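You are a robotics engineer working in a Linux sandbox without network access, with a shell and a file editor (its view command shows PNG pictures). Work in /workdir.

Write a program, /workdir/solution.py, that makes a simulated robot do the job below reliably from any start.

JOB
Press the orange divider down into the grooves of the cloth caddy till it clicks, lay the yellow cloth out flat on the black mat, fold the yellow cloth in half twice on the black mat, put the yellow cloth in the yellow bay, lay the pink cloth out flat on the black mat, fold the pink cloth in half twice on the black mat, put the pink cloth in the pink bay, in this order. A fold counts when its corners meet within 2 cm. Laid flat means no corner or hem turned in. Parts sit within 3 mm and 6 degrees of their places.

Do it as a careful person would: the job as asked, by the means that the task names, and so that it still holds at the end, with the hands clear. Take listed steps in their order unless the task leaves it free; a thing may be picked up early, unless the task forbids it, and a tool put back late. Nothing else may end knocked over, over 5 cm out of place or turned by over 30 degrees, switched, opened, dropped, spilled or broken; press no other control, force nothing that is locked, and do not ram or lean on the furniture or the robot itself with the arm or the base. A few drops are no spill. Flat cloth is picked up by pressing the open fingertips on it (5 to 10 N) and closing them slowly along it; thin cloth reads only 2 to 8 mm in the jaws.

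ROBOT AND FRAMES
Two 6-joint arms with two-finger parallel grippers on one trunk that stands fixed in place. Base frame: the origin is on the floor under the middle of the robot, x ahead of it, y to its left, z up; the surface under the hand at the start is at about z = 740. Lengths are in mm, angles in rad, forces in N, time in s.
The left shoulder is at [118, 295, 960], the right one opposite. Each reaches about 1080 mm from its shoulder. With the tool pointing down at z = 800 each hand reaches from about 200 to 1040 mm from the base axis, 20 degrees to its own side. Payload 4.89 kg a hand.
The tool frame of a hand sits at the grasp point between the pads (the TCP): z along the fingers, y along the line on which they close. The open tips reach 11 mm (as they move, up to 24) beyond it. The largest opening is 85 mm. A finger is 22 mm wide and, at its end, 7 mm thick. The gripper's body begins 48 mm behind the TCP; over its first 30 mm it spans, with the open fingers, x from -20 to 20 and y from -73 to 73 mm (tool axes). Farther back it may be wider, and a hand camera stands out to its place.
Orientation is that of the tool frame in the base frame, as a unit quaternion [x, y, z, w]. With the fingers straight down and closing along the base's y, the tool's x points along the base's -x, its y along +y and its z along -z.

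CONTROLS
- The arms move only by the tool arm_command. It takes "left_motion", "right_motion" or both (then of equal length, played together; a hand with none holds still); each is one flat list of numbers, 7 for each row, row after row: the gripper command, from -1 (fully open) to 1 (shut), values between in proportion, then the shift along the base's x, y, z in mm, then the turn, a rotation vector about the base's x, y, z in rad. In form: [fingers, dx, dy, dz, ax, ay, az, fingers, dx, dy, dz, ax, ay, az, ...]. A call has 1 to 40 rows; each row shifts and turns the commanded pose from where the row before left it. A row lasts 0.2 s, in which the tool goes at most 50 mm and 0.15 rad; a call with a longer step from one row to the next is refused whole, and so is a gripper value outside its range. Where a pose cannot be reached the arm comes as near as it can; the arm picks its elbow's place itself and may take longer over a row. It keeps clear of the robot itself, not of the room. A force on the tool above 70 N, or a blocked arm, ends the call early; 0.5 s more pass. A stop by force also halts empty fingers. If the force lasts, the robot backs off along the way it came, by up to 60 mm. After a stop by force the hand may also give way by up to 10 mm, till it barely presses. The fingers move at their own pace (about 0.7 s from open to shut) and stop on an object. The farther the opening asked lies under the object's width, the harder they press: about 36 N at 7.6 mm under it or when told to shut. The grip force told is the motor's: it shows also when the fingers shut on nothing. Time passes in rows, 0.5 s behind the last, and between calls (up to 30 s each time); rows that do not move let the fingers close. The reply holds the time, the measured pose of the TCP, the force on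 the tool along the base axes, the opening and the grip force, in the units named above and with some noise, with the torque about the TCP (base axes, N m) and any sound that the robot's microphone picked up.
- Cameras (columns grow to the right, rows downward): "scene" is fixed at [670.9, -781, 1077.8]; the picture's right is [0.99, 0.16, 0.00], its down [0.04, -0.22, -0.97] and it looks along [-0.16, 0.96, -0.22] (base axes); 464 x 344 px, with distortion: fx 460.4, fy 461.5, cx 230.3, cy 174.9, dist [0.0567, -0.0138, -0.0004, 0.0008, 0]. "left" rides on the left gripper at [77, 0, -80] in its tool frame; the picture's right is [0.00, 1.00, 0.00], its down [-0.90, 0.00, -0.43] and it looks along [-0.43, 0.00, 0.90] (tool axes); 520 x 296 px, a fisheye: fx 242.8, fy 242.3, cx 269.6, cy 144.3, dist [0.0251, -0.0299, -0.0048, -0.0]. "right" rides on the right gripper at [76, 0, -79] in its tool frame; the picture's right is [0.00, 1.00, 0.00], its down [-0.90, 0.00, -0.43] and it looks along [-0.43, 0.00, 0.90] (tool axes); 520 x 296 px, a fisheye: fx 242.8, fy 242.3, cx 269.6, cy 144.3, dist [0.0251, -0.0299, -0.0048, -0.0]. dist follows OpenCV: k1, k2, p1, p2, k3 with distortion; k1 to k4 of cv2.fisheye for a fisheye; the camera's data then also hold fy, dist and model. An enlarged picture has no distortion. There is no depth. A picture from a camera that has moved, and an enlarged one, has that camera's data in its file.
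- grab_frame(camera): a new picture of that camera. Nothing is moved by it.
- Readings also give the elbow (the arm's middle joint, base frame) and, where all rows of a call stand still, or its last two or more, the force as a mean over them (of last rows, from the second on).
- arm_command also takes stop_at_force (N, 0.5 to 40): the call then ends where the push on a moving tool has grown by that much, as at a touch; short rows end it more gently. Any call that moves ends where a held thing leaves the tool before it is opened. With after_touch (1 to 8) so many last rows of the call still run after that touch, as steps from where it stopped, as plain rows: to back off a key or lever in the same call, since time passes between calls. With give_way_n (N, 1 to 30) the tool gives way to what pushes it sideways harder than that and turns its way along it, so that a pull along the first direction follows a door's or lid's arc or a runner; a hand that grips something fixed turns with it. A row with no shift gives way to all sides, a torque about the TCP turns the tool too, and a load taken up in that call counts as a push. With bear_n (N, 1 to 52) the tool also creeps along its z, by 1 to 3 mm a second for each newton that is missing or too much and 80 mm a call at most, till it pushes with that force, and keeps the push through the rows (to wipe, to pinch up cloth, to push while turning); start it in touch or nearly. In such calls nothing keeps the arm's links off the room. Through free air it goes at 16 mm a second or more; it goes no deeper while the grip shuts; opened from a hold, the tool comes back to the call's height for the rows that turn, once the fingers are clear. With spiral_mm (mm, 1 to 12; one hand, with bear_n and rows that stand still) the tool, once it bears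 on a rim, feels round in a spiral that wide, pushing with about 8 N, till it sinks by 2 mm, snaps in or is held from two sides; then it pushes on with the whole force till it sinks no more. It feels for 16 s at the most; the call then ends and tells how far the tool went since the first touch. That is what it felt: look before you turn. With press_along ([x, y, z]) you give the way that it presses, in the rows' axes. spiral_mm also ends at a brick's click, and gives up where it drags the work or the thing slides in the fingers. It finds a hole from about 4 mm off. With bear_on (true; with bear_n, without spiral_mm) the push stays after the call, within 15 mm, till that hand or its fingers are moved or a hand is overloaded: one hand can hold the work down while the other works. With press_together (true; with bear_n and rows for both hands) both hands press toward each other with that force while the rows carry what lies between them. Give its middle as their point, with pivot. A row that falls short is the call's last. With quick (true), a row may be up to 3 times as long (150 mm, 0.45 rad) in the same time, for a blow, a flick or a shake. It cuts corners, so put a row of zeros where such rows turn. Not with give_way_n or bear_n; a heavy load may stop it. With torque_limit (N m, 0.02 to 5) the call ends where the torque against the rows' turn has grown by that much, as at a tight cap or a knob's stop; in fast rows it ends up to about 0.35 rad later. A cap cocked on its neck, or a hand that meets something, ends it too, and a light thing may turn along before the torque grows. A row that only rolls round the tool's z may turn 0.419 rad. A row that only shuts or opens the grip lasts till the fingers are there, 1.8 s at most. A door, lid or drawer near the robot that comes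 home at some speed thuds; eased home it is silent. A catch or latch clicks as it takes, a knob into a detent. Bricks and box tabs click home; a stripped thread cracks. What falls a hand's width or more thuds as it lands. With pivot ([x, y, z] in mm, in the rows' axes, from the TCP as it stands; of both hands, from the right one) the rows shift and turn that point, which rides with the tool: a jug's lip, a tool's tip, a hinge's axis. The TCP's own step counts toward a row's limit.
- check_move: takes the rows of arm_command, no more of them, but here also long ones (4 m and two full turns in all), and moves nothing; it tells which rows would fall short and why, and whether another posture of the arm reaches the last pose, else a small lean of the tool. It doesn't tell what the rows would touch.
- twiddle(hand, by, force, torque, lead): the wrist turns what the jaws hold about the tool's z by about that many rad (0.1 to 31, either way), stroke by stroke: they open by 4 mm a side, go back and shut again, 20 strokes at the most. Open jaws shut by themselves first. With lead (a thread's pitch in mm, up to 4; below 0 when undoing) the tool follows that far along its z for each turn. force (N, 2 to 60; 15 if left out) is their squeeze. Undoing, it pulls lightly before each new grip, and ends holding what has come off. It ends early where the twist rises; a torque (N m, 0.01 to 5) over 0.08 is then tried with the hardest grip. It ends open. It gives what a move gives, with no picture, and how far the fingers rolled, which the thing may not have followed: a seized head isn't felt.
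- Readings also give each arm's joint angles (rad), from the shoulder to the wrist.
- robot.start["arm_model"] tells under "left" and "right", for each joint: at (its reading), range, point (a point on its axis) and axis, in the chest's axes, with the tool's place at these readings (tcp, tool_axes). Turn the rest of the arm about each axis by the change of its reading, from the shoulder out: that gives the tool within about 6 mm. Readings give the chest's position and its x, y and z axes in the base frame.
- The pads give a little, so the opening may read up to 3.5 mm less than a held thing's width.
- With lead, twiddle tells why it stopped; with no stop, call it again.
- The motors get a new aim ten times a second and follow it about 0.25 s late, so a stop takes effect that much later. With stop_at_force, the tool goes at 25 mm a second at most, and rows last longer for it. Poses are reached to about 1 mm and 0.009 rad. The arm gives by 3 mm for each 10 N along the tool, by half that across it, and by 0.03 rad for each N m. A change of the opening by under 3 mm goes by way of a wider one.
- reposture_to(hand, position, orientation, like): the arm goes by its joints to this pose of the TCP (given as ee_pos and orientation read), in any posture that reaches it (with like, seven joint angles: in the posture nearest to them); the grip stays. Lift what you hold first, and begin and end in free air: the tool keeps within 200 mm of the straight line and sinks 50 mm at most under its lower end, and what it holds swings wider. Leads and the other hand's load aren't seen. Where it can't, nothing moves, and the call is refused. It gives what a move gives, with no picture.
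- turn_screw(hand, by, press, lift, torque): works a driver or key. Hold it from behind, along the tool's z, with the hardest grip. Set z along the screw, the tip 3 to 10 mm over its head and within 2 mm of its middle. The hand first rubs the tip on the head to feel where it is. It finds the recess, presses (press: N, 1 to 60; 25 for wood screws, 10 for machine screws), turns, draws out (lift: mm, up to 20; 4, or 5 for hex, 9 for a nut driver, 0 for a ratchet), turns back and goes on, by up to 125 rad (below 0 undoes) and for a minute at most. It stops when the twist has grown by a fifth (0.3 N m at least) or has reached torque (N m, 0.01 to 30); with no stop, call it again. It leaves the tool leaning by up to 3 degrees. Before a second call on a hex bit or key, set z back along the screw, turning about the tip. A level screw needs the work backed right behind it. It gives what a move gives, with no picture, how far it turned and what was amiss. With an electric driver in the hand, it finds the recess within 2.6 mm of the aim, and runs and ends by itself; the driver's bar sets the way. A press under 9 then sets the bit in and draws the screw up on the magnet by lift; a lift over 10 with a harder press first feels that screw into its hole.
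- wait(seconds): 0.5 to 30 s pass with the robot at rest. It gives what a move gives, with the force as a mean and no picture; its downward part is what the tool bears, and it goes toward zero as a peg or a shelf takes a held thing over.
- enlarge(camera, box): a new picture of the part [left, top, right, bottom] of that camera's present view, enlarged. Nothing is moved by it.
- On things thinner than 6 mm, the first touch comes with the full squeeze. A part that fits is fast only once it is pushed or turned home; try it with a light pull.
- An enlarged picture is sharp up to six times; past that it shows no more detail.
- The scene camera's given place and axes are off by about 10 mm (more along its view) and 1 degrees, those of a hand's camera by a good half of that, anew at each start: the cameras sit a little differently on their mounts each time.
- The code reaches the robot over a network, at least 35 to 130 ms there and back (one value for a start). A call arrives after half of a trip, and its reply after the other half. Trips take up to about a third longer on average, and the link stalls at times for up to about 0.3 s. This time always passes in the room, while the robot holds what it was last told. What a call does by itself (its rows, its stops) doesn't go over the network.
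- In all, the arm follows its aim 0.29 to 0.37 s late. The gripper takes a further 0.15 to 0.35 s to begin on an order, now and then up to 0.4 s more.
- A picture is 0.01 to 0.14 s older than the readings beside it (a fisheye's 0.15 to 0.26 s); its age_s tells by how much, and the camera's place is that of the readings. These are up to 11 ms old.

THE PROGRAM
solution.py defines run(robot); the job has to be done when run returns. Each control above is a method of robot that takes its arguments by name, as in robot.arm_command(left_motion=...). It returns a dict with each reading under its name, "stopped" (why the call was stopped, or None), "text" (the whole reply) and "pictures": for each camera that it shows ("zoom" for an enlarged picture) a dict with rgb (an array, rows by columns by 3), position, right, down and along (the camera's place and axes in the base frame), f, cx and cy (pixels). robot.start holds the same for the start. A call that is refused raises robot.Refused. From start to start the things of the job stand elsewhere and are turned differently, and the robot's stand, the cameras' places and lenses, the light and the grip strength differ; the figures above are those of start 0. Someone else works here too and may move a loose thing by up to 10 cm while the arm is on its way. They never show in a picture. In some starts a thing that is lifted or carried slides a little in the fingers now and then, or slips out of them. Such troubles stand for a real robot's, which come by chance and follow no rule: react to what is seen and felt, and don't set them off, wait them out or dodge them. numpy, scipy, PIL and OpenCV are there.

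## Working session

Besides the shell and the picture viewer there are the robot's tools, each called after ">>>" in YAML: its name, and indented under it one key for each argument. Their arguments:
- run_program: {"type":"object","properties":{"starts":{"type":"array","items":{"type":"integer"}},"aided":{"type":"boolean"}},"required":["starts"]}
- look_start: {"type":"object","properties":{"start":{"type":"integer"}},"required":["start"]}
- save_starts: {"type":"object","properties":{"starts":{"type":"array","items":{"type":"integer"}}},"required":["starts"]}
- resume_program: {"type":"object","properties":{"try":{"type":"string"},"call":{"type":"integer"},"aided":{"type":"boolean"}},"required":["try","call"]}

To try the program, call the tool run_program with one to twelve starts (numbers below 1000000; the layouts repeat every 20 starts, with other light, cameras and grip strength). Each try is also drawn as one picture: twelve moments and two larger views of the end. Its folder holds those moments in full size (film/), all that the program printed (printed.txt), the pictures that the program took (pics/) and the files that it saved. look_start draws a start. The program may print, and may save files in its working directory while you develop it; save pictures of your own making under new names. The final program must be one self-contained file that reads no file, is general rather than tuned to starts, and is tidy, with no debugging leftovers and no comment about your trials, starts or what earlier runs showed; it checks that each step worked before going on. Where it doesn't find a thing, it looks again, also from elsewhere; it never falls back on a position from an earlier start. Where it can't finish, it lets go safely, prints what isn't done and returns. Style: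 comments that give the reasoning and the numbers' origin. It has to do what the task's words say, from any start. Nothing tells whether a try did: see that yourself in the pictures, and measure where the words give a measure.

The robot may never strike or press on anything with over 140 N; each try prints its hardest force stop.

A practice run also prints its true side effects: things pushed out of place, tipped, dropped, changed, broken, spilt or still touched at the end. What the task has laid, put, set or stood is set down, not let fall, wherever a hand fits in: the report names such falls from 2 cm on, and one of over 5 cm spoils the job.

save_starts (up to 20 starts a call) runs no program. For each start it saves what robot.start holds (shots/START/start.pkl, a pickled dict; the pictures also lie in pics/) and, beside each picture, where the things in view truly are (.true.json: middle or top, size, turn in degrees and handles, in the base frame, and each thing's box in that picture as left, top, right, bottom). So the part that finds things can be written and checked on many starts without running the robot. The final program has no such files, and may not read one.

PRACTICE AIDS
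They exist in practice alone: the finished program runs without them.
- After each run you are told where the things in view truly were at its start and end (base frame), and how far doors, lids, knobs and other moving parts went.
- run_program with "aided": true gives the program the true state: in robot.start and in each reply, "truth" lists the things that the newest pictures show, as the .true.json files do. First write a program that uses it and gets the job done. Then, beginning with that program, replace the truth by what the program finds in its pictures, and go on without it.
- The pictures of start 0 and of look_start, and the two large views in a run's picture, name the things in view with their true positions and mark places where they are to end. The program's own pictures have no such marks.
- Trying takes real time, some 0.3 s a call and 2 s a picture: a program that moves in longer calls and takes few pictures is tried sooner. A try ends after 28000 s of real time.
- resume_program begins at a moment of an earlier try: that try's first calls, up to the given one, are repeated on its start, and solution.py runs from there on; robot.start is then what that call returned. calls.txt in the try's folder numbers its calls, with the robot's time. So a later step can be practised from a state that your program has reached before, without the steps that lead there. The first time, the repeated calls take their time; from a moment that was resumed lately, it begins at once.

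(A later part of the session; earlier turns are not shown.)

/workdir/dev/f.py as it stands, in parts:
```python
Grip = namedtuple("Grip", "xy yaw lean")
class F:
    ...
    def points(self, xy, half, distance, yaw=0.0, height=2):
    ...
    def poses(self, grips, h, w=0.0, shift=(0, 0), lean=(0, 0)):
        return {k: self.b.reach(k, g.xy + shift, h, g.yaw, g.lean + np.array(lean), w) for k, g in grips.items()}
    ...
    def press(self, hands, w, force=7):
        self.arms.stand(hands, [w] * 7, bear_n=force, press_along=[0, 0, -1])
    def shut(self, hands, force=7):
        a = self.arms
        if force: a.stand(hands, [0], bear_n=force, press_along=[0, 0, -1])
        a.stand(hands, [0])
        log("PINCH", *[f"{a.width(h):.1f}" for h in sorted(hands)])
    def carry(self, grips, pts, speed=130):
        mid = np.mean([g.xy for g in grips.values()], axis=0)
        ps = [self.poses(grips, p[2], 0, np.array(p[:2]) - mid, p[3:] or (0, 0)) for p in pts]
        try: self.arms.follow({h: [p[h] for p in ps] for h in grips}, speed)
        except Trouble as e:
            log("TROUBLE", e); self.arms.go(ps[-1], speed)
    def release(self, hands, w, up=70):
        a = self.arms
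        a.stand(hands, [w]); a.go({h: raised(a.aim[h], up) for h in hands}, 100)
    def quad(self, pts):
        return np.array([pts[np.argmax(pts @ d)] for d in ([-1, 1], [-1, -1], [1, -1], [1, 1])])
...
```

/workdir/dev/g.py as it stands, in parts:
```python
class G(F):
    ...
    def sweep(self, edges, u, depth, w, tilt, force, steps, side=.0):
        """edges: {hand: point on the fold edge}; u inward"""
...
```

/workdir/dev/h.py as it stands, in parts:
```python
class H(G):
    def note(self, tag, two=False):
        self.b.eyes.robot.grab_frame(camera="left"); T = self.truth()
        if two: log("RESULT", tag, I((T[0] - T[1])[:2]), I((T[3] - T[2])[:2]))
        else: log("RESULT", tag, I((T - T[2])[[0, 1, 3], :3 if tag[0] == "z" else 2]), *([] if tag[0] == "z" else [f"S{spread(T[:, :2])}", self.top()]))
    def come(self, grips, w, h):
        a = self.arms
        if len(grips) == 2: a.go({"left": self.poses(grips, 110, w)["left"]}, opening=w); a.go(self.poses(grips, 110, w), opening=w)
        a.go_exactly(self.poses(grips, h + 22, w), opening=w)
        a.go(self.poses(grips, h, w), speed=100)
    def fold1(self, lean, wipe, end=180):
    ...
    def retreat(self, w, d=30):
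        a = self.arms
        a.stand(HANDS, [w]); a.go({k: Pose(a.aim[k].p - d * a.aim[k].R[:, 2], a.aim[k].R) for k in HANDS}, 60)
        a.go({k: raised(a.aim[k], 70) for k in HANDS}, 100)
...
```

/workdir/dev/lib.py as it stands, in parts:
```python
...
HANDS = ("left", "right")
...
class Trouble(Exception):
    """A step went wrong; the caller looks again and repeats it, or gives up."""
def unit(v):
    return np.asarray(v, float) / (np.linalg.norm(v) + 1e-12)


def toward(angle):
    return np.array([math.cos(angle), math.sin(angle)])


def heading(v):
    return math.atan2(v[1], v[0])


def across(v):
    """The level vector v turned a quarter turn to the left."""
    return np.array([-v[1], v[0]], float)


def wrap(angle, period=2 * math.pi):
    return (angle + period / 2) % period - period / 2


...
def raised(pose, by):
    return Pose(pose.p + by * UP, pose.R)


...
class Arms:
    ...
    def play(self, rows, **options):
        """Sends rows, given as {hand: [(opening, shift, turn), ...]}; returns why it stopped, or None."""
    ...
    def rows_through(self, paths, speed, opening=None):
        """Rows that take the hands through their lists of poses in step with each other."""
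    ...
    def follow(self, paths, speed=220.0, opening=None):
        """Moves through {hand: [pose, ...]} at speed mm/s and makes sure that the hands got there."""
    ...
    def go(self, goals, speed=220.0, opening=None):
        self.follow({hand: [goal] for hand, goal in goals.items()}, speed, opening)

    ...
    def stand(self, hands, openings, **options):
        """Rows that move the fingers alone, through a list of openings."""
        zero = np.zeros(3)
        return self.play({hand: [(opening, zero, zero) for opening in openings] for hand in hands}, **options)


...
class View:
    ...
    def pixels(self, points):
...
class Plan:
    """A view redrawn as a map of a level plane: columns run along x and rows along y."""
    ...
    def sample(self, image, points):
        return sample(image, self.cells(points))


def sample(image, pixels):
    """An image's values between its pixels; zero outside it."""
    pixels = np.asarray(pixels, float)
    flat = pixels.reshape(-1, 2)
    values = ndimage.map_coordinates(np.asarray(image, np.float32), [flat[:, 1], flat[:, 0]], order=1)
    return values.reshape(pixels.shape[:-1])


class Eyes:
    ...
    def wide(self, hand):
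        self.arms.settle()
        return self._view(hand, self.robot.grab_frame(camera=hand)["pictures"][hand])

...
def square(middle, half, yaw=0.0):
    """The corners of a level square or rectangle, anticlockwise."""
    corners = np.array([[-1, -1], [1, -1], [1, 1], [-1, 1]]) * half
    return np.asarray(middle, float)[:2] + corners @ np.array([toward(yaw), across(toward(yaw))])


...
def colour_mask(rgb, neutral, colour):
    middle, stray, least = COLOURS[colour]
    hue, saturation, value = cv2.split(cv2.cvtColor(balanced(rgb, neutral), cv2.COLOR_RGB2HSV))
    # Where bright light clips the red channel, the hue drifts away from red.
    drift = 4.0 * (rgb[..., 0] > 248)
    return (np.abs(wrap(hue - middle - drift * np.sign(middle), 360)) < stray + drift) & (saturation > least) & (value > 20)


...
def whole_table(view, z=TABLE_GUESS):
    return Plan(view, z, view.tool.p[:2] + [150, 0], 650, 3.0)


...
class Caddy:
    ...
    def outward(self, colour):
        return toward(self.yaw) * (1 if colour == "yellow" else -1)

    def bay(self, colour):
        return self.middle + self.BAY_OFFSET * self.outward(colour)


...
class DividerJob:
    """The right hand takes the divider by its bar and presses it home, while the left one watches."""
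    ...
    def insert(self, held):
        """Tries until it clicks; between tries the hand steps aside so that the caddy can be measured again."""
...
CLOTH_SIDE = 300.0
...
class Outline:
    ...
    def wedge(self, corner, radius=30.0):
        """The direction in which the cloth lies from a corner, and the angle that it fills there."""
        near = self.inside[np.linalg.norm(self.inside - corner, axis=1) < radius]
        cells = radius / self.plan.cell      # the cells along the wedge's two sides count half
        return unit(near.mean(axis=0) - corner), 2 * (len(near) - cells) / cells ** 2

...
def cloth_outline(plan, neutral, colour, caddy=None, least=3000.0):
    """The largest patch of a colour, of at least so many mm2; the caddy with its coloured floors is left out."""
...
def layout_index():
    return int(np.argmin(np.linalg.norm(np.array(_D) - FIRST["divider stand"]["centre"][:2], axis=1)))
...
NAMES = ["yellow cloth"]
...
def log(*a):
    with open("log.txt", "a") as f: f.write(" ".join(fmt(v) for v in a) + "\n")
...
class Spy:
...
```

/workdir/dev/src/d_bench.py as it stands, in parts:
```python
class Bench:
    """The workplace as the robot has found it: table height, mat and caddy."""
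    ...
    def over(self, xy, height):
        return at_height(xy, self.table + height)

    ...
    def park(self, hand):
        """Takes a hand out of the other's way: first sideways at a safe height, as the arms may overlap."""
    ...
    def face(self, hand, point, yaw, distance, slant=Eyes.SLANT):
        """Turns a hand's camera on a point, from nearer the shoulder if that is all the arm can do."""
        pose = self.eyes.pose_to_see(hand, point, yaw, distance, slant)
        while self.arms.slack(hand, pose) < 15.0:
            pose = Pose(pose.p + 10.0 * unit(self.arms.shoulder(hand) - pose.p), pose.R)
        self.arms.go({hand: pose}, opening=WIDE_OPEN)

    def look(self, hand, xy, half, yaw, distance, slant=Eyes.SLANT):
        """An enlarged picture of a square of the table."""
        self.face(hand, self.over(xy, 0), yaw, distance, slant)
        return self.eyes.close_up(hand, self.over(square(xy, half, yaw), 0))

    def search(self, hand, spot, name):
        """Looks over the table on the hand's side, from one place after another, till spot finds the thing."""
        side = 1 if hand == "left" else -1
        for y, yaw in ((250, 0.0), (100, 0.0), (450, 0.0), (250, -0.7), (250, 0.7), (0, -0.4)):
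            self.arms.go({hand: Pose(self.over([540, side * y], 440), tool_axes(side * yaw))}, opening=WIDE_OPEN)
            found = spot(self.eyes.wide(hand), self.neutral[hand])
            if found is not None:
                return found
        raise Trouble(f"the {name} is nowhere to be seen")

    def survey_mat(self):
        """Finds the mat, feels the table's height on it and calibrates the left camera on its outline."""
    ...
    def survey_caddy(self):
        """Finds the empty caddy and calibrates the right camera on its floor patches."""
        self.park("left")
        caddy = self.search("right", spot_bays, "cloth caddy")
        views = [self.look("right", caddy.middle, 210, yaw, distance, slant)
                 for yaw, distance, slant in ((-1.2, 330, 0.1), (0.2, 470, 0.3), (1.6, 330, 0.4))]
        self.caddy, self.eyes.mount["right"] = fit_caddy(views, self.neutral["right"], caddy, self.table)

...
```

View /workdir/dev/m.png

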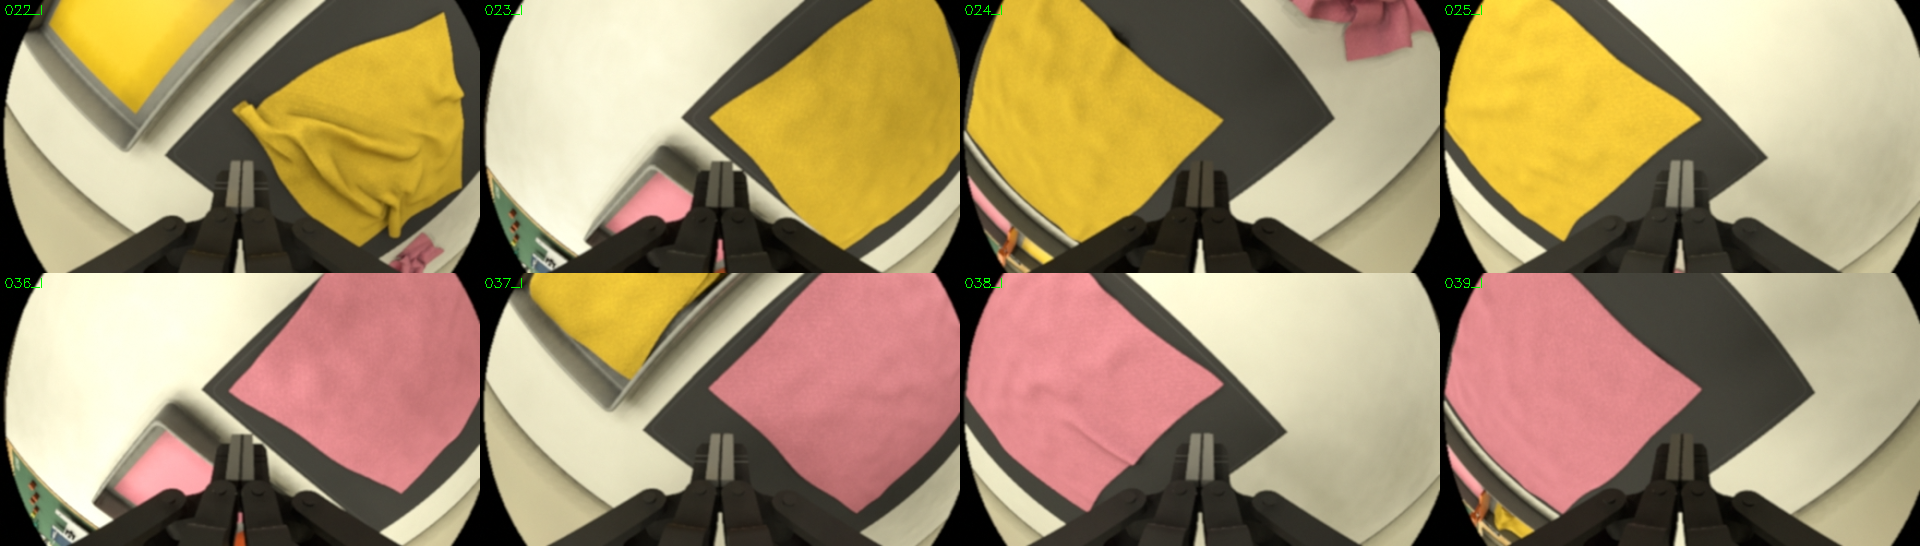

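```bash
cd /workdir/dev; cat > src/g_spread.py <<'EOF'


class Cloth:
    """One cloth: finds it with the left camera, and spreads it by sliding its corners apart."""

    INSET = 16.0        # the shut fingertips, 22 by 14 mm, then lie wholly on the corner

    def __init__(self, bench, colour):
        self.bench, self.arms, self.colour = bench, bench.arms, colour
        self.last_seen = None
        yaw = wrap(bench.mat.yaw, math.pi / 2)
        self.ahead, self.aside = toward(yaw), across(toward(yaw))
        # As near the right arm as the mat allows, less a margin, or that arm could not reach the hems.
        self.place = bench.mat.middle - (bench.mat.half.min() - CLOTH_SIDE / 2 - 18.0) * (self.ahead + self.aside)

    def outline(self, view, middle, half, height=2.0, cell=1.0, hand="left"):
        plan = Plan(view, self.bench.table + height, middle, half, cell)
        return cloth_outline(plan, self.bench.neutral[hand], self.colour, self.bench.caddy, 0.05 * half ** 2)

    def spot(self, view, neutral):
        # Even folded twice it covers 150 mm square; smaller things of its colour are something else.
        return cloth_outline(whole_table(view, self.bench.table + 10), neutral, self.colour, self.bench.caddy, 12000)

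    def see(self, near=None, half=240.0, height=2.0):
        """The whole outline, from above. Where the cloth is not, or only in part, it looks again."""
        self.bench.park("right")
        near = self.last_seen if near is None else near
        for _ in range(4):
            if near is None:
                near = self.bench.search("left", self.spot, f"{self.colour} cloth").middle
            found = self.outline(self.bench.look("left", near, half, 0.0, 160 + 1.4 * half, 0.15), near, half + 30, height)
            near = self.last_seen = None if found is None else found.middle
            if found is not None and found.whole:
                return found
            half = min(half + 40.0, 280.0)
        raise Trouble(f"the {self.colour} cloth cannot be seen whole")

    def still_there(self, hand, on, off):
        """Whether, seen from just above, the cloth covers the points on and leaves the points off bare."""
        view = self.bench.eyes.wide(hand)
        mask = colour_mask(view.rgb, self.bench.neutral[hand], self.colour)
        covered = sample(mask, view.pixels(self.bench.over([*on, *off], 2))) > 0.5
        return covered[:len(on)].all() and not covered[len(on):].any()

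    def slide(self, corner, inward, goal, goal_inward):
        """Presses the shut fingertips on a corner and slides it to a goal, turning it on the way."""
        arms, reach = self.arms, self.bench.reach
        start, end = corner + self.INSET * inward, goal + self.INSET * goal_inward
        twist = wrap(heading(goal_inward) - heading(inward))
        bearing = arms.bearing("left", start)
        yaw = bearing + wrap(heading(inward) + twist / 2 - math.pi / 2 - bearing, math.pi) - twist / 2
        arms.go({"left": reach("left", start, 80, yaw)}, opening=0.0)           # over the highest heap
        if not self.still_there("left", [start], [corner - 14 * inward]):
            log("TROUBLE not there")
            return
        arms.go({"left": reach("left", start, 4, yaw)}, speed=150)
        arms.stand(["left"], [0.0] * 4, bear_n=6)
        there = reach("left", end, 0, yaw + twist)
        there = raised(there, arms.aim["left"].p[2] - reach("left", start, 0, yaw).p[2])
        arms.play(arms.rows_through({"left": [there]}, 110), bear_n=6)
        arms.go({"left": raised(arms.aim["left"], 90)})

    def spread(self, first=0):
        """Slides corner after corner to the square on the mat until all four are there; returns the outline."""
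        goals = square(self.place, CLOTH_SIDE / 2, heading(self.ahead))
        outline = self.see(half=190.0)
        # Cloth can be pulled but not pushed, so the corners that lead the way to the mat go first.
        turns = list(np.argsort(goals @ (outline.middle - self.place)))
        turns.insert(0, turns.pop(first))
        for count in range(12):
            corners = min((np.roll(outline.corners(), n, axis=0) for n in range(4)),
                          key=lambda corners: np.sqrt(np.linalg.norm(corners - goals, axis=1)).sum())
            log("corners", corners, outline.area)
            astray = [n for n in turns if np.linalg.norm(corners[n] - goals[n]) > 7.0]
            if not astray:
                log("RESULT flat", count, int(outline.area / 900))
                return outline
            n = astray[0]
            inward = unit(outline.wedge(corners[n])[0] + unit(outline.middle - corners[n]))
            self.slide(corners[n], inward, goals[n], unit(self.place - goals[n]))
            turns.append(turns.pop(turns.index(n)))
            # Dragged by a corner, the cloth trails half its diagonal behind it.
            trailing = goals[n] + 0.7 * CLOTH_SIDE * unit(outline.middle - goals[n])
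            outline = self.see(trailing, 240.0 if np.linalg.norm(trailing - self.place) > 15 else 200.0)
        raise Trouble(f"the {self.colour} cloth will not lie flat")
EOF
cat > i.py <<'EOF'

class J(H):
    def __init__(self, b, colour):
        H.__init__(self, b, colour); self.c = Cloth(b, colour); NAMES[:] = [colour + " cloth"]
    def hem(self, o, ex, ey):
        view = self.b.look("left", o, 50, -Q, 190, .6)
        pts = self.c.outline(view, o, 45, 1, .25).points
        u, v = (pts - o) @ ex, (pts - o) @ ey
        p = [o + s * 23 * ex + v[np.abs(u - s * 23) < 4].max() * ey for s in (-1, 1)]
        return (p[0] + p[1]) / 2, unit(p[1] - p[0])
    def stack(self, xy, yaw=0.0):
        self.b.look("left", xy, 55, yaw, 200, .15)
    def ridge2(self, pts, inset, pull, nudge, backs):
        f = self; a = self.arms; L, R = ["left"], ["right"]
        C = f.quad(pts); ex = unit(C[2] + C[3] - C[0] - C[1]); ey = across(ex)
        o, c = (C[0] + C[3]) / 2, (C[1] + C[2]) / 2
        c = c + ((pts - c) @ ey)[np.abs((pts - c) @ ex) < 25].min() * ey
        o = o + ((pts - o) @ ey)[np.abs((pts - o) @ ex) < 25].max() * ey
        if nudge:
            f.come({"left": Grip(c + 50 * ey, heading(ex), 0 * ex)}, 40, 5); f.press(L, 40)
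            a.stand(L, [40 - 2 * nudge], bear_n=7); a.go({"left": raised(a.aim["left"], 60)})
        lean = .5
        gr = {"right": Grip(c + inset * ey, heading(ex) + Q, 0 * ey)}
        f.b.face("left", f.b.over(o + 15 * ey, 0), -Q, 190, .6)
        a.go(f.poses(gr, 110, 40), opening=40)
        f.come(gr, 40, 4); f.press(R, 40); f.shut(R)
        gr["right"] = gr["right"]._replace(xy=gr["right"].xy - pull * ey)
        if pull: a.follow({"right": [f.poses(gr, 8, 0, pull * ey)["right"], f.poses(gr, 8)["right"]]}, 40)
        o1, hx = f.hem(o, ex, ey); hy = across(hx)
        log("RESULT hem", int((o1 - o) @ ey))
        gl = {"left": Grip(o1 + (.5 - 11 * math.cos(lean)) * hy, heading(hx) - Q, -lean * hy)}
        f.come(gl, 40, 4); f.press(L, 40); f.shut(L)
        g = {**gl, **gr}
        m = (g["left"].xy + g["right"].xy) / 2
        f.carry(g, [(*m, 60)]); f.b.eyes.wide("left")
        f.carry(g, [(*m, 80), (730, m[1], 165), (795, m[1], 165)]); f.note("z")
        gk = lambda k: {h: g[h]._replace(lean=g[h].lean + k * bk * ex) for h, bk in zip(HANDS, backs)}
        f.carry(gk(.6), [(740, m[1], 125)], 100)
        f.carry(gk(1), [(628, m[1], 26), (580, m[1], 10)], 100)
        f.retreat(26)
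    def tobay(self, pts, depth, w, force, side=.2):
        f = self; cad = f.b.caddy
        x0 = pts[:, 0].min(); band = pts[pts[:, 0] < x0 + 40]
        ys = {"left": band[:, 1].max() - 15, "right": band[:, 1].min() + 15}
        gap = max(0, 121 - ys["left"] + ys["right"]); ys["left"] += gap / 2; ys["right"] -= gap / 2
        E = {h: np.array([pts[np.abs(pts[:, 1] - y) < 8, 0].min(), y]) for h, y in ys.items()}
        g = f.sweep(E, np.array([1., 0]), depth, w, 0, force, 1, side=side)
        m = (g["left"].xy + g["right"].xy) / 2
        xh = min(m[0] + 100, 740)
        f.carry(g, [(m[0] + 30, m[1], 80), (xh, m[1], 180), (xh, m[1] - 10, 215)]); f.note("z")
        g = {h: v._replace(xy=np.array([m[0], v.xy[1]])) for h, v in g.items()}
        out = cad.outward(self.colour); P = lambda d, h: (*(cad.middle + [0, -3] + d * out), h)
        f.carry(g, [(730 + 170 * out[0], 170, 215), P(220, 215), P(220, 160)])
        f.carry(g, [P(195 - 112 * math.sin(t), 40 + 112 * math.cos(t)) for t in np.linspace(0, 1.4, 7)], 80)
        f.b.eyes.wide("left")
        f.carry(g, [P(48, 45), P(40, 24)], 60)
        f.release(HANDS, 24, 110)
        f.b.park("right"); f.b.look("left", cad.bay(self.colour), 110, -.5, 300, .05); f.note("bay")
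def begin(robot, divider=True):
    robot = Spy(robot); NAMES[:] = ["handled divider"]
    b = Bench(robot)
    b.survey_mat(); b.survey_caddy()
    if divider: DividerJob(b).run()
    return b, layout_index()
EOF
cat > e19.py <<'EOF'

V = [(13, 0, 7), (28, 7, 0), (28, 14, 0), (42, 12, 0)]
def run(robot):
    b, k = begin(robot)
    for n, colour in enumerate(("yellow", "pink")):
        first = int(k // 4 == 1)
        log("VARIANT |", f"V{k % 4}", colour[0], f"F{first}")
        f = J(b, colour)
        f.c.spread(first)
        pts = f.fold1(.15, 5, 186)
        f.ridge2(pts, *V[k % 4], (.7, -.1))
        o = f.c.see((635, 245), 130, 4); f.note("f2")
        f.stack(o.points[np.argmax(o.points.sum(1))] - 12)
        f.tobay(o.points, 25, 44, 3)
EOF
sed -i 's/for y, yaw in ((250, 0.0), (100, 0.0), (450, 0.0)/for y, yaw in ((250, 0.0), (520, 0.0), (100, 0.0)/' src/d_bench.py; grep -n "def search" -A8 src/d_bench.py; python3 - <<'EOF'
p='/workdir/dev/src/d_bench.py'; s=open(p).read()
s=s.replace('''    def search(self, hand, spot, name):
        """Looks over the table on the hand's side, from one place after another, till spot finds the thing."""
        side = 1 if hand == "left" else -1
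        for y, yaw in ((250, 0.0), (520, 0.0), (100, 0.0), (250, -0.7), (250, 0.7), (0, -0.4)):''','''    def search(self, hand, spot, name, first=250):
        """Looks over the table on the hand's side, from one place after another, till spot finds the thing."""
        side = 1 if hand == "left" else -1
        for y, yaw in ((first, 0.0), (100, 0.0), (450, 0.0), (250, -0.7), (250, 0.7), (0, -0.4)):''')
open(p,'w').write(s)
p='/workdir/dev/src/g_spread.py'; s=open(p).read()
s=s.replace('''self.spot, f"{self.colour} cloth").middle''','''self.spot, f"{self.colour} cloth", 520).middle''')
open(p,'w').write(s)
EOF
./mk.sh x.py y.py f.py g.py h.py i.py e19.py
```

```text
47:    def search(self, hand, spot, name):
48-        """Looks over the table on the hand's side, from one place after another, till spot finds the thing."""
49-        side = 1 if hand == "left" else -1
50-        for y, yaw in ((250, 0.0), (520, 0.0), (100, 0.0), (250, -0.7), (250, 0.7), (0, -0.4)):
51-            self.arms.go({hand: Pose(self.over([540, side * y], 440), tool_axes(side * yaw))}, opening=WIDE_OPEN)
52-            found = spot(self.eyes.wide(hand), self.neutral[hand])
53-            if found is not None:
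54-                return found
55-        raise Trouble(f"the {name} is nowhere to be seen")
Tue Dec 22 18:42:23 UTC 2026
```

>>> run_program:
  starts: [100,101,102,123,104,105,106,107,108,109,110,131]
  aided: true

```text
start 100: the program ran to its end; ended at 823 s after 578 calls; force stops 0; side effects: none; picture: runs/024_start100/film.png
truly, at the start (base frame, mm): handled divider middle [620.0, -181.0, 788.0], turned 3.0 degrees; yellow cloth middle [630.0, 671.0, 755.0], its own corners [[554.0, 775.0, 747.0], [554.0, 568.0, 744.0], [705.0, 582.0, 741.0], [712.0, 776.0, 741.0]], 36% lying open; black mat top [730.0, 330.0, 740.0], turned 90.0 degrees; yellow bay top [828.0, 0.0, 744.0], turned 90.0 degrees; pink cloth middle [831.0, 671.0, 754.0], its own corners [[723.0, 769.0, 743.0], [744.0, 578.0, 741.0], [887.0, 573.0, 741.0], [900.0, 764.0, 741.0]], 37% lying open; pink bay top [632.0, 0.0, 744.0], turned 90.0 degrees; cloth caddy middle [730.0, 0.0, 760.0], turned -90.0 degrees; divider stand middle [620.0, -181.0, 751.0], turned 3.0 degrees
truly, at the end (base frame, mm): handled divider middle [732.0, 1.0, 789.0], turned 90.0 degrees; yellow cloth middle [820.0, -6.0, 752.0], its own corners [[898.0, 80.0, 748.0], [864.0, 63.0, 745.0], [899.0, 52.0, 745.0], [901.0, 58.0, 746.0]], 26% lying open; black mat top [730.0, 330.0, 740.0], turned 90.0 degrees; yellow bay top [830.0, 1.0, 744.0], turned 90.0 degrees; pink cloth middle [617.0, -48.0, 764.0], its own corners [[531.0, -109.0, 769.0], [538.0, -59.0, 782.0], [525.0, -15.0, 786.0], [521.0, -7.0, 793.0]], 24% lying open; pink bay top [634.0, 1.0, 744.0], turned 90.0 degrees; cloth caddy middle [732.0, 1.0, 760.0], turned -90.0 degrees; divider stand middle [620.0, -180.0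, 751.0], turned 4.0 degrees; silicone spacer middle [380.0, -305.0, 749.0], turned -90.0 degrees; silicone spacer middle [392.0, -355.0, 749.0], turned -90.0 degrees; carriage plate middle [540.0, -370.0, 762.0], turned -90.0 degrees; carriage rest middle [540.0, -370.0, 747.0], turned -90.0 degrees; silicone spacer middle [380.0, -405.0, 749.0], turned -90.0 degrees; silicone spacer middle [392.0, -455.0, 749.0], turned -90.0 degrees; belt clamp middle [380.0, -530.0, 749.0], turned -96.0 degrees

start 101: the program ran to its end; ended at 720 s after 511 calls; force stops 0; side effects: none; picture: runs/024_start101/film.png
truly, at the start (base frame, mm): handled divider middle [673.0, -190.0, 788.0], turned 20.0 degrees; yellow cloth middle [630.0, 671.0, 755.0], its own corners [[554.0, 775.0, 747.0], [554.0, 568.0, 744.0], [705.0, 582.0, 741.0], [712.0, 776.0, 741.0]], 36% lying open; black mat top [730.0, 330.0, 740.0], turned 90.0 degrees; yellow bay top [828.0, 0.0, 744.0], turned 90.0 degrees; pink cloth middle [831.0, 671.0, 754.0], its own corners [[723.0, 769.0, 743.0], [744.0, 578.0, 741.0], [887.0, 573.0, 741.0], [900.0, 764.0, 741.0]], 37% lying open; pink bay top [632.0, 0.0, 744.0], turned 90.0 degrees; cloth caddy middle [730.0, 0.0, 760.0], turned -90.0 degrees; divider stand middle [673.0, -190.0, 751.0], turned 20.0 degrees
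truly, at the end (base frame, mm): handled divider middle [731.0, 0.0, 789.0], turned 90.0 degrees; yellow cloth middle [820.0, -7.0, 751.0], its own corners [[853.0, 94.0, 749.0], [875.0, 71.0, 746.0], [914.0, 41.0, 745.0], [900.0, 58.0, 745.0]], 31% lying open; black mat top [730.0, 330.0, 740.0], turned 90.0 degrees; yellow bay top [829.0, 0.0, 744.0], turned 90.0 degrees; pink cloth middle [642.0, -27.0, 759.0], its own corners [[538.0, -33.0, 782.0], [560.0, -109.0, 781.0], [642.0, 63.0, 745.0], [580.0, 67.0, 745.0]], 30% lying open; pink bay top [633.0, 0.0, 744.0], turned 90.0 degrees; cloth caddy middle [731.0, 0.0, 760.0], turned -90.0 degrees; divider stand middle [673.0, -190.0, 751.0], turned 20.0 degrees; silicone spacer middle [380.0, -305.0, 749.0], turned -90.0 degrees; silicone spacer middle [392.0, -355.0, 749.0], turned -90.0 degrees; carriage plate middle [540.0, -370.0, 762.0], turned -90.0 degrees; silicone spacer middle [380.0, -405.0, 749.0], turned -90.0 degrees; silicone spacer middle [392.0, -455.0, 749.0], turned -90.0 degrees; belt clamp middle [380.0, -530.0, 749.0], turned -96.0 degrees

start 102: the program ran to its end; ended at 690 s after 449 calls; force stops 0; side effects: none; picture: runs/024_start102/film.png
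truly, at the start (base frame, mm): handled divider middle [620.0, -191.0, 788.0], turned 12.0 degrees; yellow cloth middle [630.0, 671.0, 755.0], its own corners [[554.0, 775.0, 747.0], [554.0, 568.0, 744.0], [705.0, 582.0, 741.0], [712.0, 776.0, 741.0]], 36% lying open; black mat top [730.0, 330.0, 740.0], turned 90.0 degrees; yellow bay top [828.0, 0.0, 744.0], turned 90.0 degrees; pink cloth middle [831.0, 671.0, 754.0], its own corners [[723.0, 769.0, 743.0], [744.0, 578.0, 741.0], [887.0, 573.0, 741.0], [900.0, 764.0, 741.0]], 37% lying open; pink bay top [632.0, 0.0, 744.0], turned 90.0 degrees; cloth caddy middle [730.0, 0.0, 760.0], turned -90.0 degrees; divider stand middle [620.0, -191.0, 751.0], turned 12.0 degrees
truly, at the end (base frame, mm): handled divider middle [730.0, 0.0, 789.0], turned 90.0 degrees; yellow cloth middle [827.0, -13.0, 751.0], its own corners [[882.0, 94.0, 747.0], [842.0, -16.0, 745.0], [920.0, 22.0, 745.0], [918.0, 41.0, 745.0]], 31% lying open; black mat top [730.0, 330.0, 740.0], turned 90.0 degrees; yellow bay top [828.0, 0.0, 744.0], turned 90.0 degrees; pink cloth middle [636.0, -27.0, 760.0], its own corners [[537.0, -82.0, 745.0], [555.0, -52.0, 755.0], [588.0, 59.0, 745.0], [564.0, 71.0, 745.0]], 30% lying open; pink bay top [632.0, 0.0, 744.0], turned 90.0 degrees; cloth caddy middle [730.0, 0.0, 760.0], turned -90.0 degrees; divider stand middle [620.0, -191.0, 751.0], turned 13.0 degrees; silicone spacer middle [380.0, -305.0, 749.0], turned -90.0 degrees; silicone spacer middle [392.0, -355.0, 749.0], turned -90.0 degrees; carriage plate middle [540.0, -370.0, 762.0], turned -90.0 degrees; carriage rest middle [540.0, -370.0, 747.0], turned -90.0 degrees; silicone spacer middle [380.0, -405.0, 749.0], turned -90.0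 degrees; silicone spacer middle [392.0, -455.0, 749.0], turned -90.0 degrees; belt clamp middle [380.0, -530.0, 749.0], turned -96.0 degrees

start 123: the program ran to its end; ended at 330 s after 235 calls; force stops 0; side effects: none; picture: runs/024_start123/film.png
truly, at the start (base frame, mm): handled divider middle [780.0, -194.0, 788.0], turned 11.0 degrees; yellow cloth middle [630.0, 671.0, 755.0], its own corners [[554.0, 775.0, 747.0], [554.0, 568.0, 744.0], [705.0, 582.0, 741.0], [712.0, 776.0, 741.0]], 36% lying open; black mat top [730.0, 330.0, 740.0], turned 90.0 degrees; yellow bay top [828.0, 0.0, 744.0], turned 90.0 degrees; pink cloth middle [831.0, 671.0, 754.0], its own corners [[723.0, 769.0, 743.0], [744.0, 578.0, 741.0], [887.0, 573.0, 741.0], [900.0, 764.0, 741.0]], 37% lying open; pink bay top [632.0, 0.0, 744.0], turned 90.0 degrees; cloth caddy middle [730.0, 0.0, 760.0], turned -90.0 degrees; divider stand middle [780.0, -194.0, 751.0], turned 11.0 degrees
truly, at the end (base frame, mm): handled divider middle [730.0, 0.0, 789.0], turned 90.0 degrees; yellow cloth middle [698.0, 291.0, 741.0], its own corners [[849.0, 448.0, 745.0], [552.0, 442.0, 743.0], [550.0, 144.0, 741.0], [848.0, 148.0, 741.0]], 100% lying open; black mat top [730.0, 330.0, 740.0], turned 90.0 degrees; yellow bay top [828.0, 0.0, 744.0], turned 90.0 degrees; pink cloth middle [836.0, 658.0, 753.0], its own corners [[722.0, 782.0, 742.0], [809.0, 500.0, 741.0], [902.0, 575.0, 741.0], [900.0, 764.0, 741.0]], 47% lying open; pink bay top [632.0, 0.0, 744.0], turned 90.0 degrees; silicone spacer middle [380.0, -305.0, 749.0], turned -90.0 degrees; silicone spacer middle [392.0, -355.0, 749.0], turned -90.0 degrees; carriage plate middle [540.0, -370.0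, 762.0], turned -90.0 degrees; silicone spacer middle [380.0, -405.0, 749.0], turned -90.0 degrees; silicone spacer middle [392.0, -455.0, 749.0], turned -90.0 degrees; belt clamp middle [380.0, -530.0, 749.0], turned -96.0 degrees; divider stand middle [780.0, -194.0, 751.0], turned 11.0 degrees; cloth caddy middle [730.0, 0.0, 760.0], turned -90.0 degrees

start 104: the program ran to its end; ended at 676 s after 461 calls; force stops 0; side effects: none; picture: runs/024_start104/film.png
truly, at the start (base frame, mm): handled divider middle [726.0, -194.0, 788.0], turned -13.0 degrees; yellow cloth middle [630.0, 671.0, 755.0], its own corners [[554.0, 775.0, 747.0], [553.0, 568.0, 744.0], [705.0, 582.0, 741.0], [712.0, 776.0, 741.0]], 36% lying open; black mat top [730.0, 330.0, 740.0], turned 90.0 degrees; yellow bay top [828.0, 0.0, 744.0], turned 90.0 degrees; pink cloth middle [831.0, 671.0, 754.0], its own corners [[723.0, 769.0, 743.0], [744.0, 579.0, 741.0], [886.0, 574.0, 741.0], [900.0, 764.0, 741.0]], 37% lying open; pink bay top [632.0, 0.0, 744.0], turned 90.0 degrees; cloth caddy middle [730.0, 0.0, 760.0], turned -90.0 degrees; divider stand middle [726.0, -194.0, 751.0], turned -13.0 degrees
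truly, at the end (base frame, mm): handled divider middle [731.0, 1.0, 789.0], turned 90.0 degrees; yellow cloth middle [803.0, -9.0, 754.0], its own corners [[862.0, 85.0, 748.0], [831.0, 39.0, 745.0], [881.0, 51.0, 745.0], [880.0, 60.0, 747.0]], 26% lying open; black mat top [730.0, 330.0, 740.0], turned 90.0 degrees; yellow bay top [829.0, 1.0, 744.0], turned 90.0 degrees; pink cloth middle [635.0, -13.0, 750.0], its own corners [[556.0, 81.0, 745.0], [541.0, 39.0, 745.0], [547.0, 14.0, 745.0], [584.0, 65.0, 745.0]], 31% lying open; pink bay top [633.0, 1.0, 744.0], turned 90.0 degrees; cloth caddy middle [731.0, 1.0, 760.0], turned -90.0 degrees; divider stand middle [726.0, -194.0, 751.0], turned -13.0 degrees; silicone spacer middle [380.0, -305.0, 749.0], turned -90.0 degrees; silicone spacer middle [392.0, -355.0, 749.0], turned -90.0 degrees; carriage plate middle [540.0, -370.0, 762.0], turned -90.0 degrees; silicone spacer middle [380.0, -405.0, 749.0], turned -90.0 degrees; silicone spacer middle [392.0, -455.0, 749.0], turned -90.0 degrees; belt clamp middle [380.0, -530.0, 749.0], turned -96.0 degrees

start 105: the program ran to its end; ended at 339 s after 244 calls; force stops 0; side effects: wipe yellow is still touched; picture: runs/024_start105/film.png
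truly, at the start (base frame, mm): handled divider middle [632.0, -184.0, 788.0], turned 22.0 degrees; yellow cloth middle [630.0, 671.0, 755.0], its own corners [[554.0, 775.0, 747.0], [554.0, 568.0, 744.0], [705.0, 582.0, 741.0], [712.0, 776.0, 741.0]], 36% lying open; black mat top [730.0, 330.0, 740.0], turned 90.0 degrees; yellow bay top [828.0, 0.0, 744.0], turned 90.0 degrees; pink cloth middle [831.0, 671.0, 754.0], its own corners [[723.0, 769.0, 743.0], [744.0, 578.0, 741.0], [887.0, 573.0, 741.0], [900.0, 764.0, 741.0]], 37% lying open; pink bay top [632.0, 0.0, 744.0], turned 90.0 degrees; cloth caddy middle [730.0, 0.0, 760.0], turned -90.0 degrees; divider stand middle [632.0, -184.0, 751.0], turned 22.0 degrees
truly, at the end (base frame, mm): handled divider middle [731.0, -1.0, 789.0], turned 90.0 degrees; yellow cloth middle [694.0, 238.0, 746.0], its own corners [[550.0, 311.0, 744.0], [558.0, 307.0, 741.0], [825.0, 306.0, 741.0], [817.0, 310.0, 743.0]], 45% lying open; black mat top [730.0, 330.0, 740.0], turned 90.0 degrees; yellow bay top [829.0, 0.0, 744.0], turned 90.0 degrees; pink cloth middle [831.0, 668.0, 754.0], its own corners [[723.0, 771.0, 743.0], [755.0, 553.0, 741.0], [887.0, 573.0, 741.0], [900.0, 764.0, 741.0]], 39% lying open; pink bay top [633.0, -1.0, 744.0], turned 90.0 degrees; cloth caddy middle [731.0, -1.0, 760.0], turned -90.0 degrees; divider stand middle [632.0, -184.0, 751.0], turned 22.0 degrees

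start 106: the program ran to its end; ended at 574 s after 401 calls; force stops 0; side effects: wipe pink is still touched; picture: runs/024_start106/film.png
truly, at the start (base frame, mm): handled divider middle [607.0, -171.0, 788.0], turned -6.0 degrees; yellow cloth middle [630.0, 671.0, 755.0], its own corners [[554.0, 775.0, 747.0], [554.0, 568.0, 744.0], [705.0, 582.0, 741.0], [712.0, 776.0, 741.0]], 36% lying open; black mat top [730.0, 330.0, 740.0], turned 90.0 degrees; yellow bay top [828.0, 0.0, 744.0], turned 90.0 degrees; pink cloth middle [831.0, 671.0, 754.0], its own corners [[723.0, 769.0, 743.0], [744.0, 578.0, 741.0], [887.0, 573.0, 741.0], [900.0, 764.0, 741.0]], 37% lying open; pink bay top [632.0, 0.0, 744.0], turned 90.0 degrees; cloth caddy middle [730.0, 0.0, 760.0], turned -90.0 degrees; divider stand middle [607.0, -171.0, 751.0], turned -6.0 degrees
truly, at the end (base frame, mm): handled divider middle [732.0, 0.0, 789.0], turned 90.0 degrees; yellow cloth middle [804.0, 1.0, 755.0], its own corners [[872.0, 95.0, 760.0], [839.0, 13.0, 745.0], [864.0, 40.0, 745.0], [884.0, 83.0, 746.0]], 28% lying open; black mat top [730.0, 330.0, 740.0], turned 90.0 degrees; yellow bay top [830.0, 1.0, 744.0], turned 90.0 degrees; pink cloth middle [703.0, 231.0, 746.0], its own corners [[570.0, 311.0, 744.0], [578.0, 306.0, 741.0], [826.0, 306.0, 741.0], [821.0, 308.0, 743.0]], 44% lying open; pink bay top [634.0, 0.0, 744.0], turned 90.0 degrees; cloth caddy middle [732.0, 0.0, 760.0], turned -90.0 degrees; divider stand middle [607.0, -171.0, 751.0], turned -6.0 degrees

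start 107: the program ran to its end; ended at 727 s after 495 calls; force stops 0; side effects: none; picture: runs/024_start107/film.png
truly, at the start (base frame, mm): handled divider middle [612.0, -170.0, 788.0], turned 1.0 degrees; yellow cloth middle [630.0, 671.0, 755.0], its own corners [[554.0, 775.0, 747.0], [554.0, 568.0, 744.0], [705.0, 582.0, 741.0], [712.0, 776.0, 741.0]], 36% lying open; black mat top [730.0, 330.0, 740.0], turned 90.0 degrees; yellow bay top [828.0, 0.0, 744.0], turned 90.0 degrees; pink cloth middle [831.0, 671.0, 754.0], its own corners [[723.0, 769.0, 743.0], [744.0, 578.0, 741.0], [887.0, 573.0, 741.0], [900.0, 764.0, 741.0]], 37% lying open; pink bay top [632.0, 0.0, 744.0], turned 90.0 degrees; cloth caddy middle [730.0, 0.0, 760.0], turned -90.0 degrees; divider stand middle [612.0, -170.0, 751.0], turned 1.0 degrees
truly, at the end (base frame, mm): handled divider middle [732.0, 1.0, 789.0], turned 90.0 degrees; yellow cloth middle [823.0, -14.0, 753.0], its own corners [[901.0, 83.0, 748.0], [854.0, 20.0, 745.0], [925.0, -2.0, 753.0], [925.0, 16.0, 769.0]], 31% lying open; black mat top [730.0, 330.0, 740.0], turned 90.0 degrees; yellow bay top [830.0, 1.0, 744.0], turned 90.0 degrees; pink cloth middle [643.0, 1.0, 749.0], its own corners [[562.0, 86.0, 747.0], [570.0, 79.0, 745.0], [572.0, 66.0, 745.0], [640.0, 31.0, 745.0]], 28% lying open; pink bay top [634.0, 1.0, 744.0], turned 90.0 degrees; cloth caddy middle [732.0, 1.0, 760.0], turned -90.0 degrees; divider stand middle [612.0, -169.0, 751.0], turned 1.0 degrees; silicone spacer middle [380.0, -305.0, 749.0], turned -90.0 degrees; silicone spacer middle [392.0, -355.0, 749.0], turned -90.0 degrees; carriage plate middle [540.0, -370.0, 762.0], turned -90.0 degrees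; carriage rest middle [540.0, -370.0, 747.0], turned -90.0 degrees; silicone spacer middle [380.0, -405.0, 749.0], turned -90.0 degrees; silicone spacer middle [392.0, -455.0, 749.0], turned -90.0 degrees; belt clamp middle [380.0, -530.0, 749.0], turned -96.0 degrees

start 108: the program ran to its end; ended at 846 s after 600 calls; force stops 0; side effects: none; picture: runs/024_start108/film.png
truly, at the start (base frame, mm): handled divider middle [648.0, -204.0, 788.0], turned -6.0 degrees; yellow cloth middle [630.0, 671.0, 755.0], its own corners [[554.0, 775.0, 747.0], [554.0, 568.0, 744.0], [705.0, 582.0, 741.0], [712.0, 776.0, 741.0]], 36% lying open; black mat top [730.0, 330.0, 740.0], turned 90.0 degrees; yellow bay top [828.0, 0.0, 744.0], turned 90.0 degrees; pink cloth middle [831.0, 671.0, 754.0], its own corners [[723.0, 769.0, 743.0], [744.0, 578.0, 741.0], [887.0, 573.0, 741.0], [900.0, 764.0, 741.0]], 37% lying open; pink bay top [632.0, 0.0, 744.0], turned 90.0 degrees; cloth caddy middle [730.0, 0.0, 760.0], turned -90.0 degrees; divider stand middle [648.0, -204.0, 751.0], turned -6.0 degrees; silicone spacer middle [380.0, -305.0, 749.0], turned -90.0 degrees
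truly, at the end (base frame, mm): handled divider middle [730.0, 0.0, 789.0], turned 91.0 degrees; yellow cloth middle [838.0, -23.0, 754.0], its own corners [[924.0, 3.0, 760.0], [924.0, 20.0, 762.0], [924.0, 14.0, 765.0], [910.0, 46.0, 749.0]], 25% lying open; black mat top [730.0, 330.0, 740.0], turned 90.0 degrees; yellow bay top [828.0, 1.0, 744.0], turned 90.0 degrees; pink cloth middle [586.0, -28.0, 763.0], its own corners [[476.0, 5.0, 741.0], [544.0, -57.0, 745.0], [601.0, -43.0, 745.0], [470.0, 10.0, 743.0]], 33% lying open; pink bay top [632.0, 0.0, 744.0], turned 90.0 degrees; cloth caddy middle [730.0, 0.0, 760.0], turned -90.0 degrees; divider stand middle [648.0, -204.0, 751.0], turned -6.0 degrees; silicone spacer middle [380.0, -305.0, 749.0], turned -90.0 degrees; silicone spacer middle [392.0, -355.0, 749.0], turned -90.0 degrees; carriage plate middle [540.0, -370.0, 762.0], turned -90.0 degrees; carriage rest middle [540.0, -370.0, 747.0], turned -90.0 degrees; silicone spacer middle [380.0, -405.0, 749.0], turned -90.0 degrees; silicone spacer middle [392.0, -455.0, 749.0], turned -90.0 degrees; belt clamp middle [380.0, -530.0, 749.0], turned -96.0 degrees

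start 109: the program ran to its end; ended at 346 s after 251 calls; force stops 0; side effects: none; picture: runs/024_start109/film.png
truly, at the start (base frame, mm): handled divider middle [644.0, -168.0, 788.0], turned -18.0 degrees; yellow cloth middle [630.0, 671.0, 755.0], its own corners [[554.0, 775.0, 747.0], [554.0, 568.0, 744.0], [705.0, 582.0, 741.0], [712.0, 776.0, 741.0]], 36% lying open; black mat top [730.0, 330.0, 740.0], turned 90.0 degrees; yellow bay top [828.0, 0.0, 744.0], turned 90.0 degrees; pink cloth middle [831.0, 671.0, 754.0], its own corners [[723.0, 769.0, 743.0], [744.0, 578.0, 741.0], [887.0, 573.0, 741.0], [900.0, 764.0, 741.0]], 37% lying open; pink bay top [632.0, 0.0, 744.0], turned 90.0 degrees; cloth caddy middle [730.0, 0.0, 760.0], turned -90.0 degrees; divider stand middle [644.0, -168.0, 751.0], turned -18.0 degrees; silicone spacer middle [380.0, -305.0, 749.0], turned -90.0 degrees; carriage plate middle [540.0, -370.0, 762.0], turned -90.0 degrees
truly, at the end (base frame, mm): handled divider middle [732.0, 0.0, 789.0], turned 90.0 degrees; yellow cloth middle [692.0, 298.0, 742.0], its own corners [[849.0, 450.0, 745.0], [548.0, 452.0, 743.0], [547.0, 149.0, 741.0], [841.0, 151.0, 741.0]], 99% lying open; black mat top [730.0, 330.0, 740.0], turned 90.0 degrees; yellow bay top [830.0, 1.0, 744.0], turned 90.0 degrees; pink cloth middle [835.0, 660.0, 753.0], its own corners [[721.0, 784.0, 742.0], [811.0, 506.0, 741.0], [900.0, 574.0, 741.0], [900.0, 764.0, 741.0]], 47% lying open; pink bay top [634.0, 0.0, 744.0], turned 90.0 degrees; silicone spacer middle [380.0, -305.0, 749.0], turned -90.0 degrees; silicone spacer middle [392.0, -355.0, 749.0], turned -90.0 degrees; carriage plate middle [540.0, -370.0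, 762.0], turned -90.0 degrees; silicone spacer middle [380.0, -405.0, 749.0], turned -90.0 degrees; divider stand middle [644.0, -168.0, 751.0], turned -18.0 degrees; silicone spacer middle [392.0, -455.0, 749.0], turned -90.0 degrees; belt clamp middle [380.0, -530.0, 749.0], turned -96.0 degrees; cloth caddy middle [732.0, 0.0, 760.0], turned -90.0 degrees

start 110: the program ran to its end; ended at 346 s after 253 calls; force stops 0; side effects: none; picture: runs/024_start110/film.png
truly, at the start (base frame, mm): handled divider middle [707.0, -206.0, 788.0], turned -4.0 degrees; yellow cloth middle [630.0, 671.0, 755.0], its own corners [[554.0, 775.0, 747.0], [554.0, 568.0, 744.0], [705.0, 582.0, 741.0], [712.0, 776.0, 741.0]], 36% lying open; black mat top [730.0, 330.0, 740.0], turned 90.0 degrees; yellow bay top [828.0, 0.0, 744.0], turned 90.0 degrees; pink cloth middle [831.0, 671.0, 754.0], its own corners [[723.0, 769.0, 743.0], [744.0, 578.0, 741.0], [887.0, 573.0, 741.0], [900.0, 764.0, 741.0]], 37% lying open; pink bay top [632.0, 0.0, 744.0], turned 90.0 degrees; cloth caddy middle [730.0, 0.0, 760.0], turned -90.0 degrees; divider stand middle [707.0, -206.0, 751.0], turned -4.0 degrees
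truly, at the end (base frame, mm): handled divider middle [730.0, 0.0, 789.0], turned 90.0 degrees; yellow cloth middle [696.0, 290.0, 742.0], its own corners [[849.0, 446.0, 745.0], [551.0, 441.0, 743.0], [546.0, 146.0, 741.0], [844.0, 148.0, 741.0]], 100% lying open; black mat top [730.0, 330.0, 740.0], turned 90.0 degrees; yellow bay top [828.0, 0.0, 744.0], turned 90.0 degrees; pink cloth middle [835.0, 659.0, 753.0], its own corners [[721.0, 783.0, 742.0], [813.0, 505.0, 741.0], [900.0, 574.0, 741.0], [900.0, 764.0, 741.0]], 47% lying open; pink bay top [632.0, 0.0, 744.0], turned 90.0 degrees; silicone spacer middle [380.0, -305.0, 749.0], turned -90.0 degrees; silicone spacer middle [392.0, -355.0, 749.0], turned -90.0 degrees; carriage plate middle [540.0, -370.0, 762.0], turned -90.0 degrees; silicone spacer middle [380.0, -405.0, 749.0], turned -90.0 degrees; silicone spacer middle [392.0, -455.0, 749.0], turned -90.0 degrees; divider stand middle [707.0, -207.0, 751.0], turned -4.0 degrees; belt clamp middle [380.0, -530.0, 749.0], turned -96.0 degrees; cloth caddy middle [730.0, 0.0, 760.0], turned -90.0 degrees

start 131: the program ran to its end; ended at 352 s after 248 calls; force stops 0; side effects: none; picture: runs/024_start131/film.png
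truly, at the start (base frame, mm): handled divider middle [750.0, -177.0, 788.0], turned -26.0 degrees; yellow cloth middle [630.0, 671.0, 755.0], its own corners [[554.0, 775.0, 747.0], [554.0, 568.0, 744.0], [705.0, 582.0, 741.0], [712.0, 776.0, 741.0]], 36% lying open; black mat top [730.0, 330.0, 740.0], turned 90.0 degrees; yellow bay top [828.0, 0.0, 744.0], turned 90.0 degrees; pink cloth middle [831.0, 671.0, 754.0], its own corners [[723.0, 769.0, 743.0], [744.0, 578.0, 741.0], [887.0, 573.0, 741.0], [900.0, 764.0, 741.0]], 37% lying open; pink bay top [632.0, 0.0, 744.0], turned 90.0 degrees; cloth caddy middle [730.0, 0.0, 760.0], turned -90.0 degrees; divider stand middle [750.0, -177.0, 751.0], turned -26.0 degrees
truly, at the end (base frame, mm): handled divider middle [731.0, 0.0, 789.0], turned 91.0 degrees; yellow cloth middle [704.0, 295.0, 741.0], its own corners [[549.0, 448.0, 745.0], [553.0, 149.0, 743.0], [850.0, 147.0, 741.0], [849.0, 446.0, 741.0]], 100% lying open; black mat top [730.0, 330.0, 740.0], turned 90.0 degrees; yellow bay top [829.0, 1.0, 744.0], turned 90.0 degrees; pink cloth middle [834.0, 660.0, 753.0], its own corners [[721.0, 785.0, 742.0], [804.0, 503.0, 741.0], [900.0, 574.0, 741.0], [900.0, 764.0, 741.0]], 47% lying open; pink bay top [633.0, 0.0, 744.0], turned 90.0 degrees; silicone spacer middle [380.0, -305.0, 749.0], turned -90.0 degrees; silicone spacer middle [392.0, -355.0, 749.0], turned -90.0 degrees; carriage plate middle [540.0, -370.0, 762.0], turned -90.0 degrees; silicone spacer middle [380.0, -405.0, 749.0], turned -90.0 degrees; silicone spacer middle [392.0, -455.0, 749.0], turned -90.0 degrees; divider stand middle [750.0, -177.0, 751.0], turned -26.0 degrees; belt clamp middle [380.0, -530.0, 749.0],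 turned -96.0 degrees; cloth caddy middle [731.0, 0.0, 760.0], turned -90.0 degrees
```

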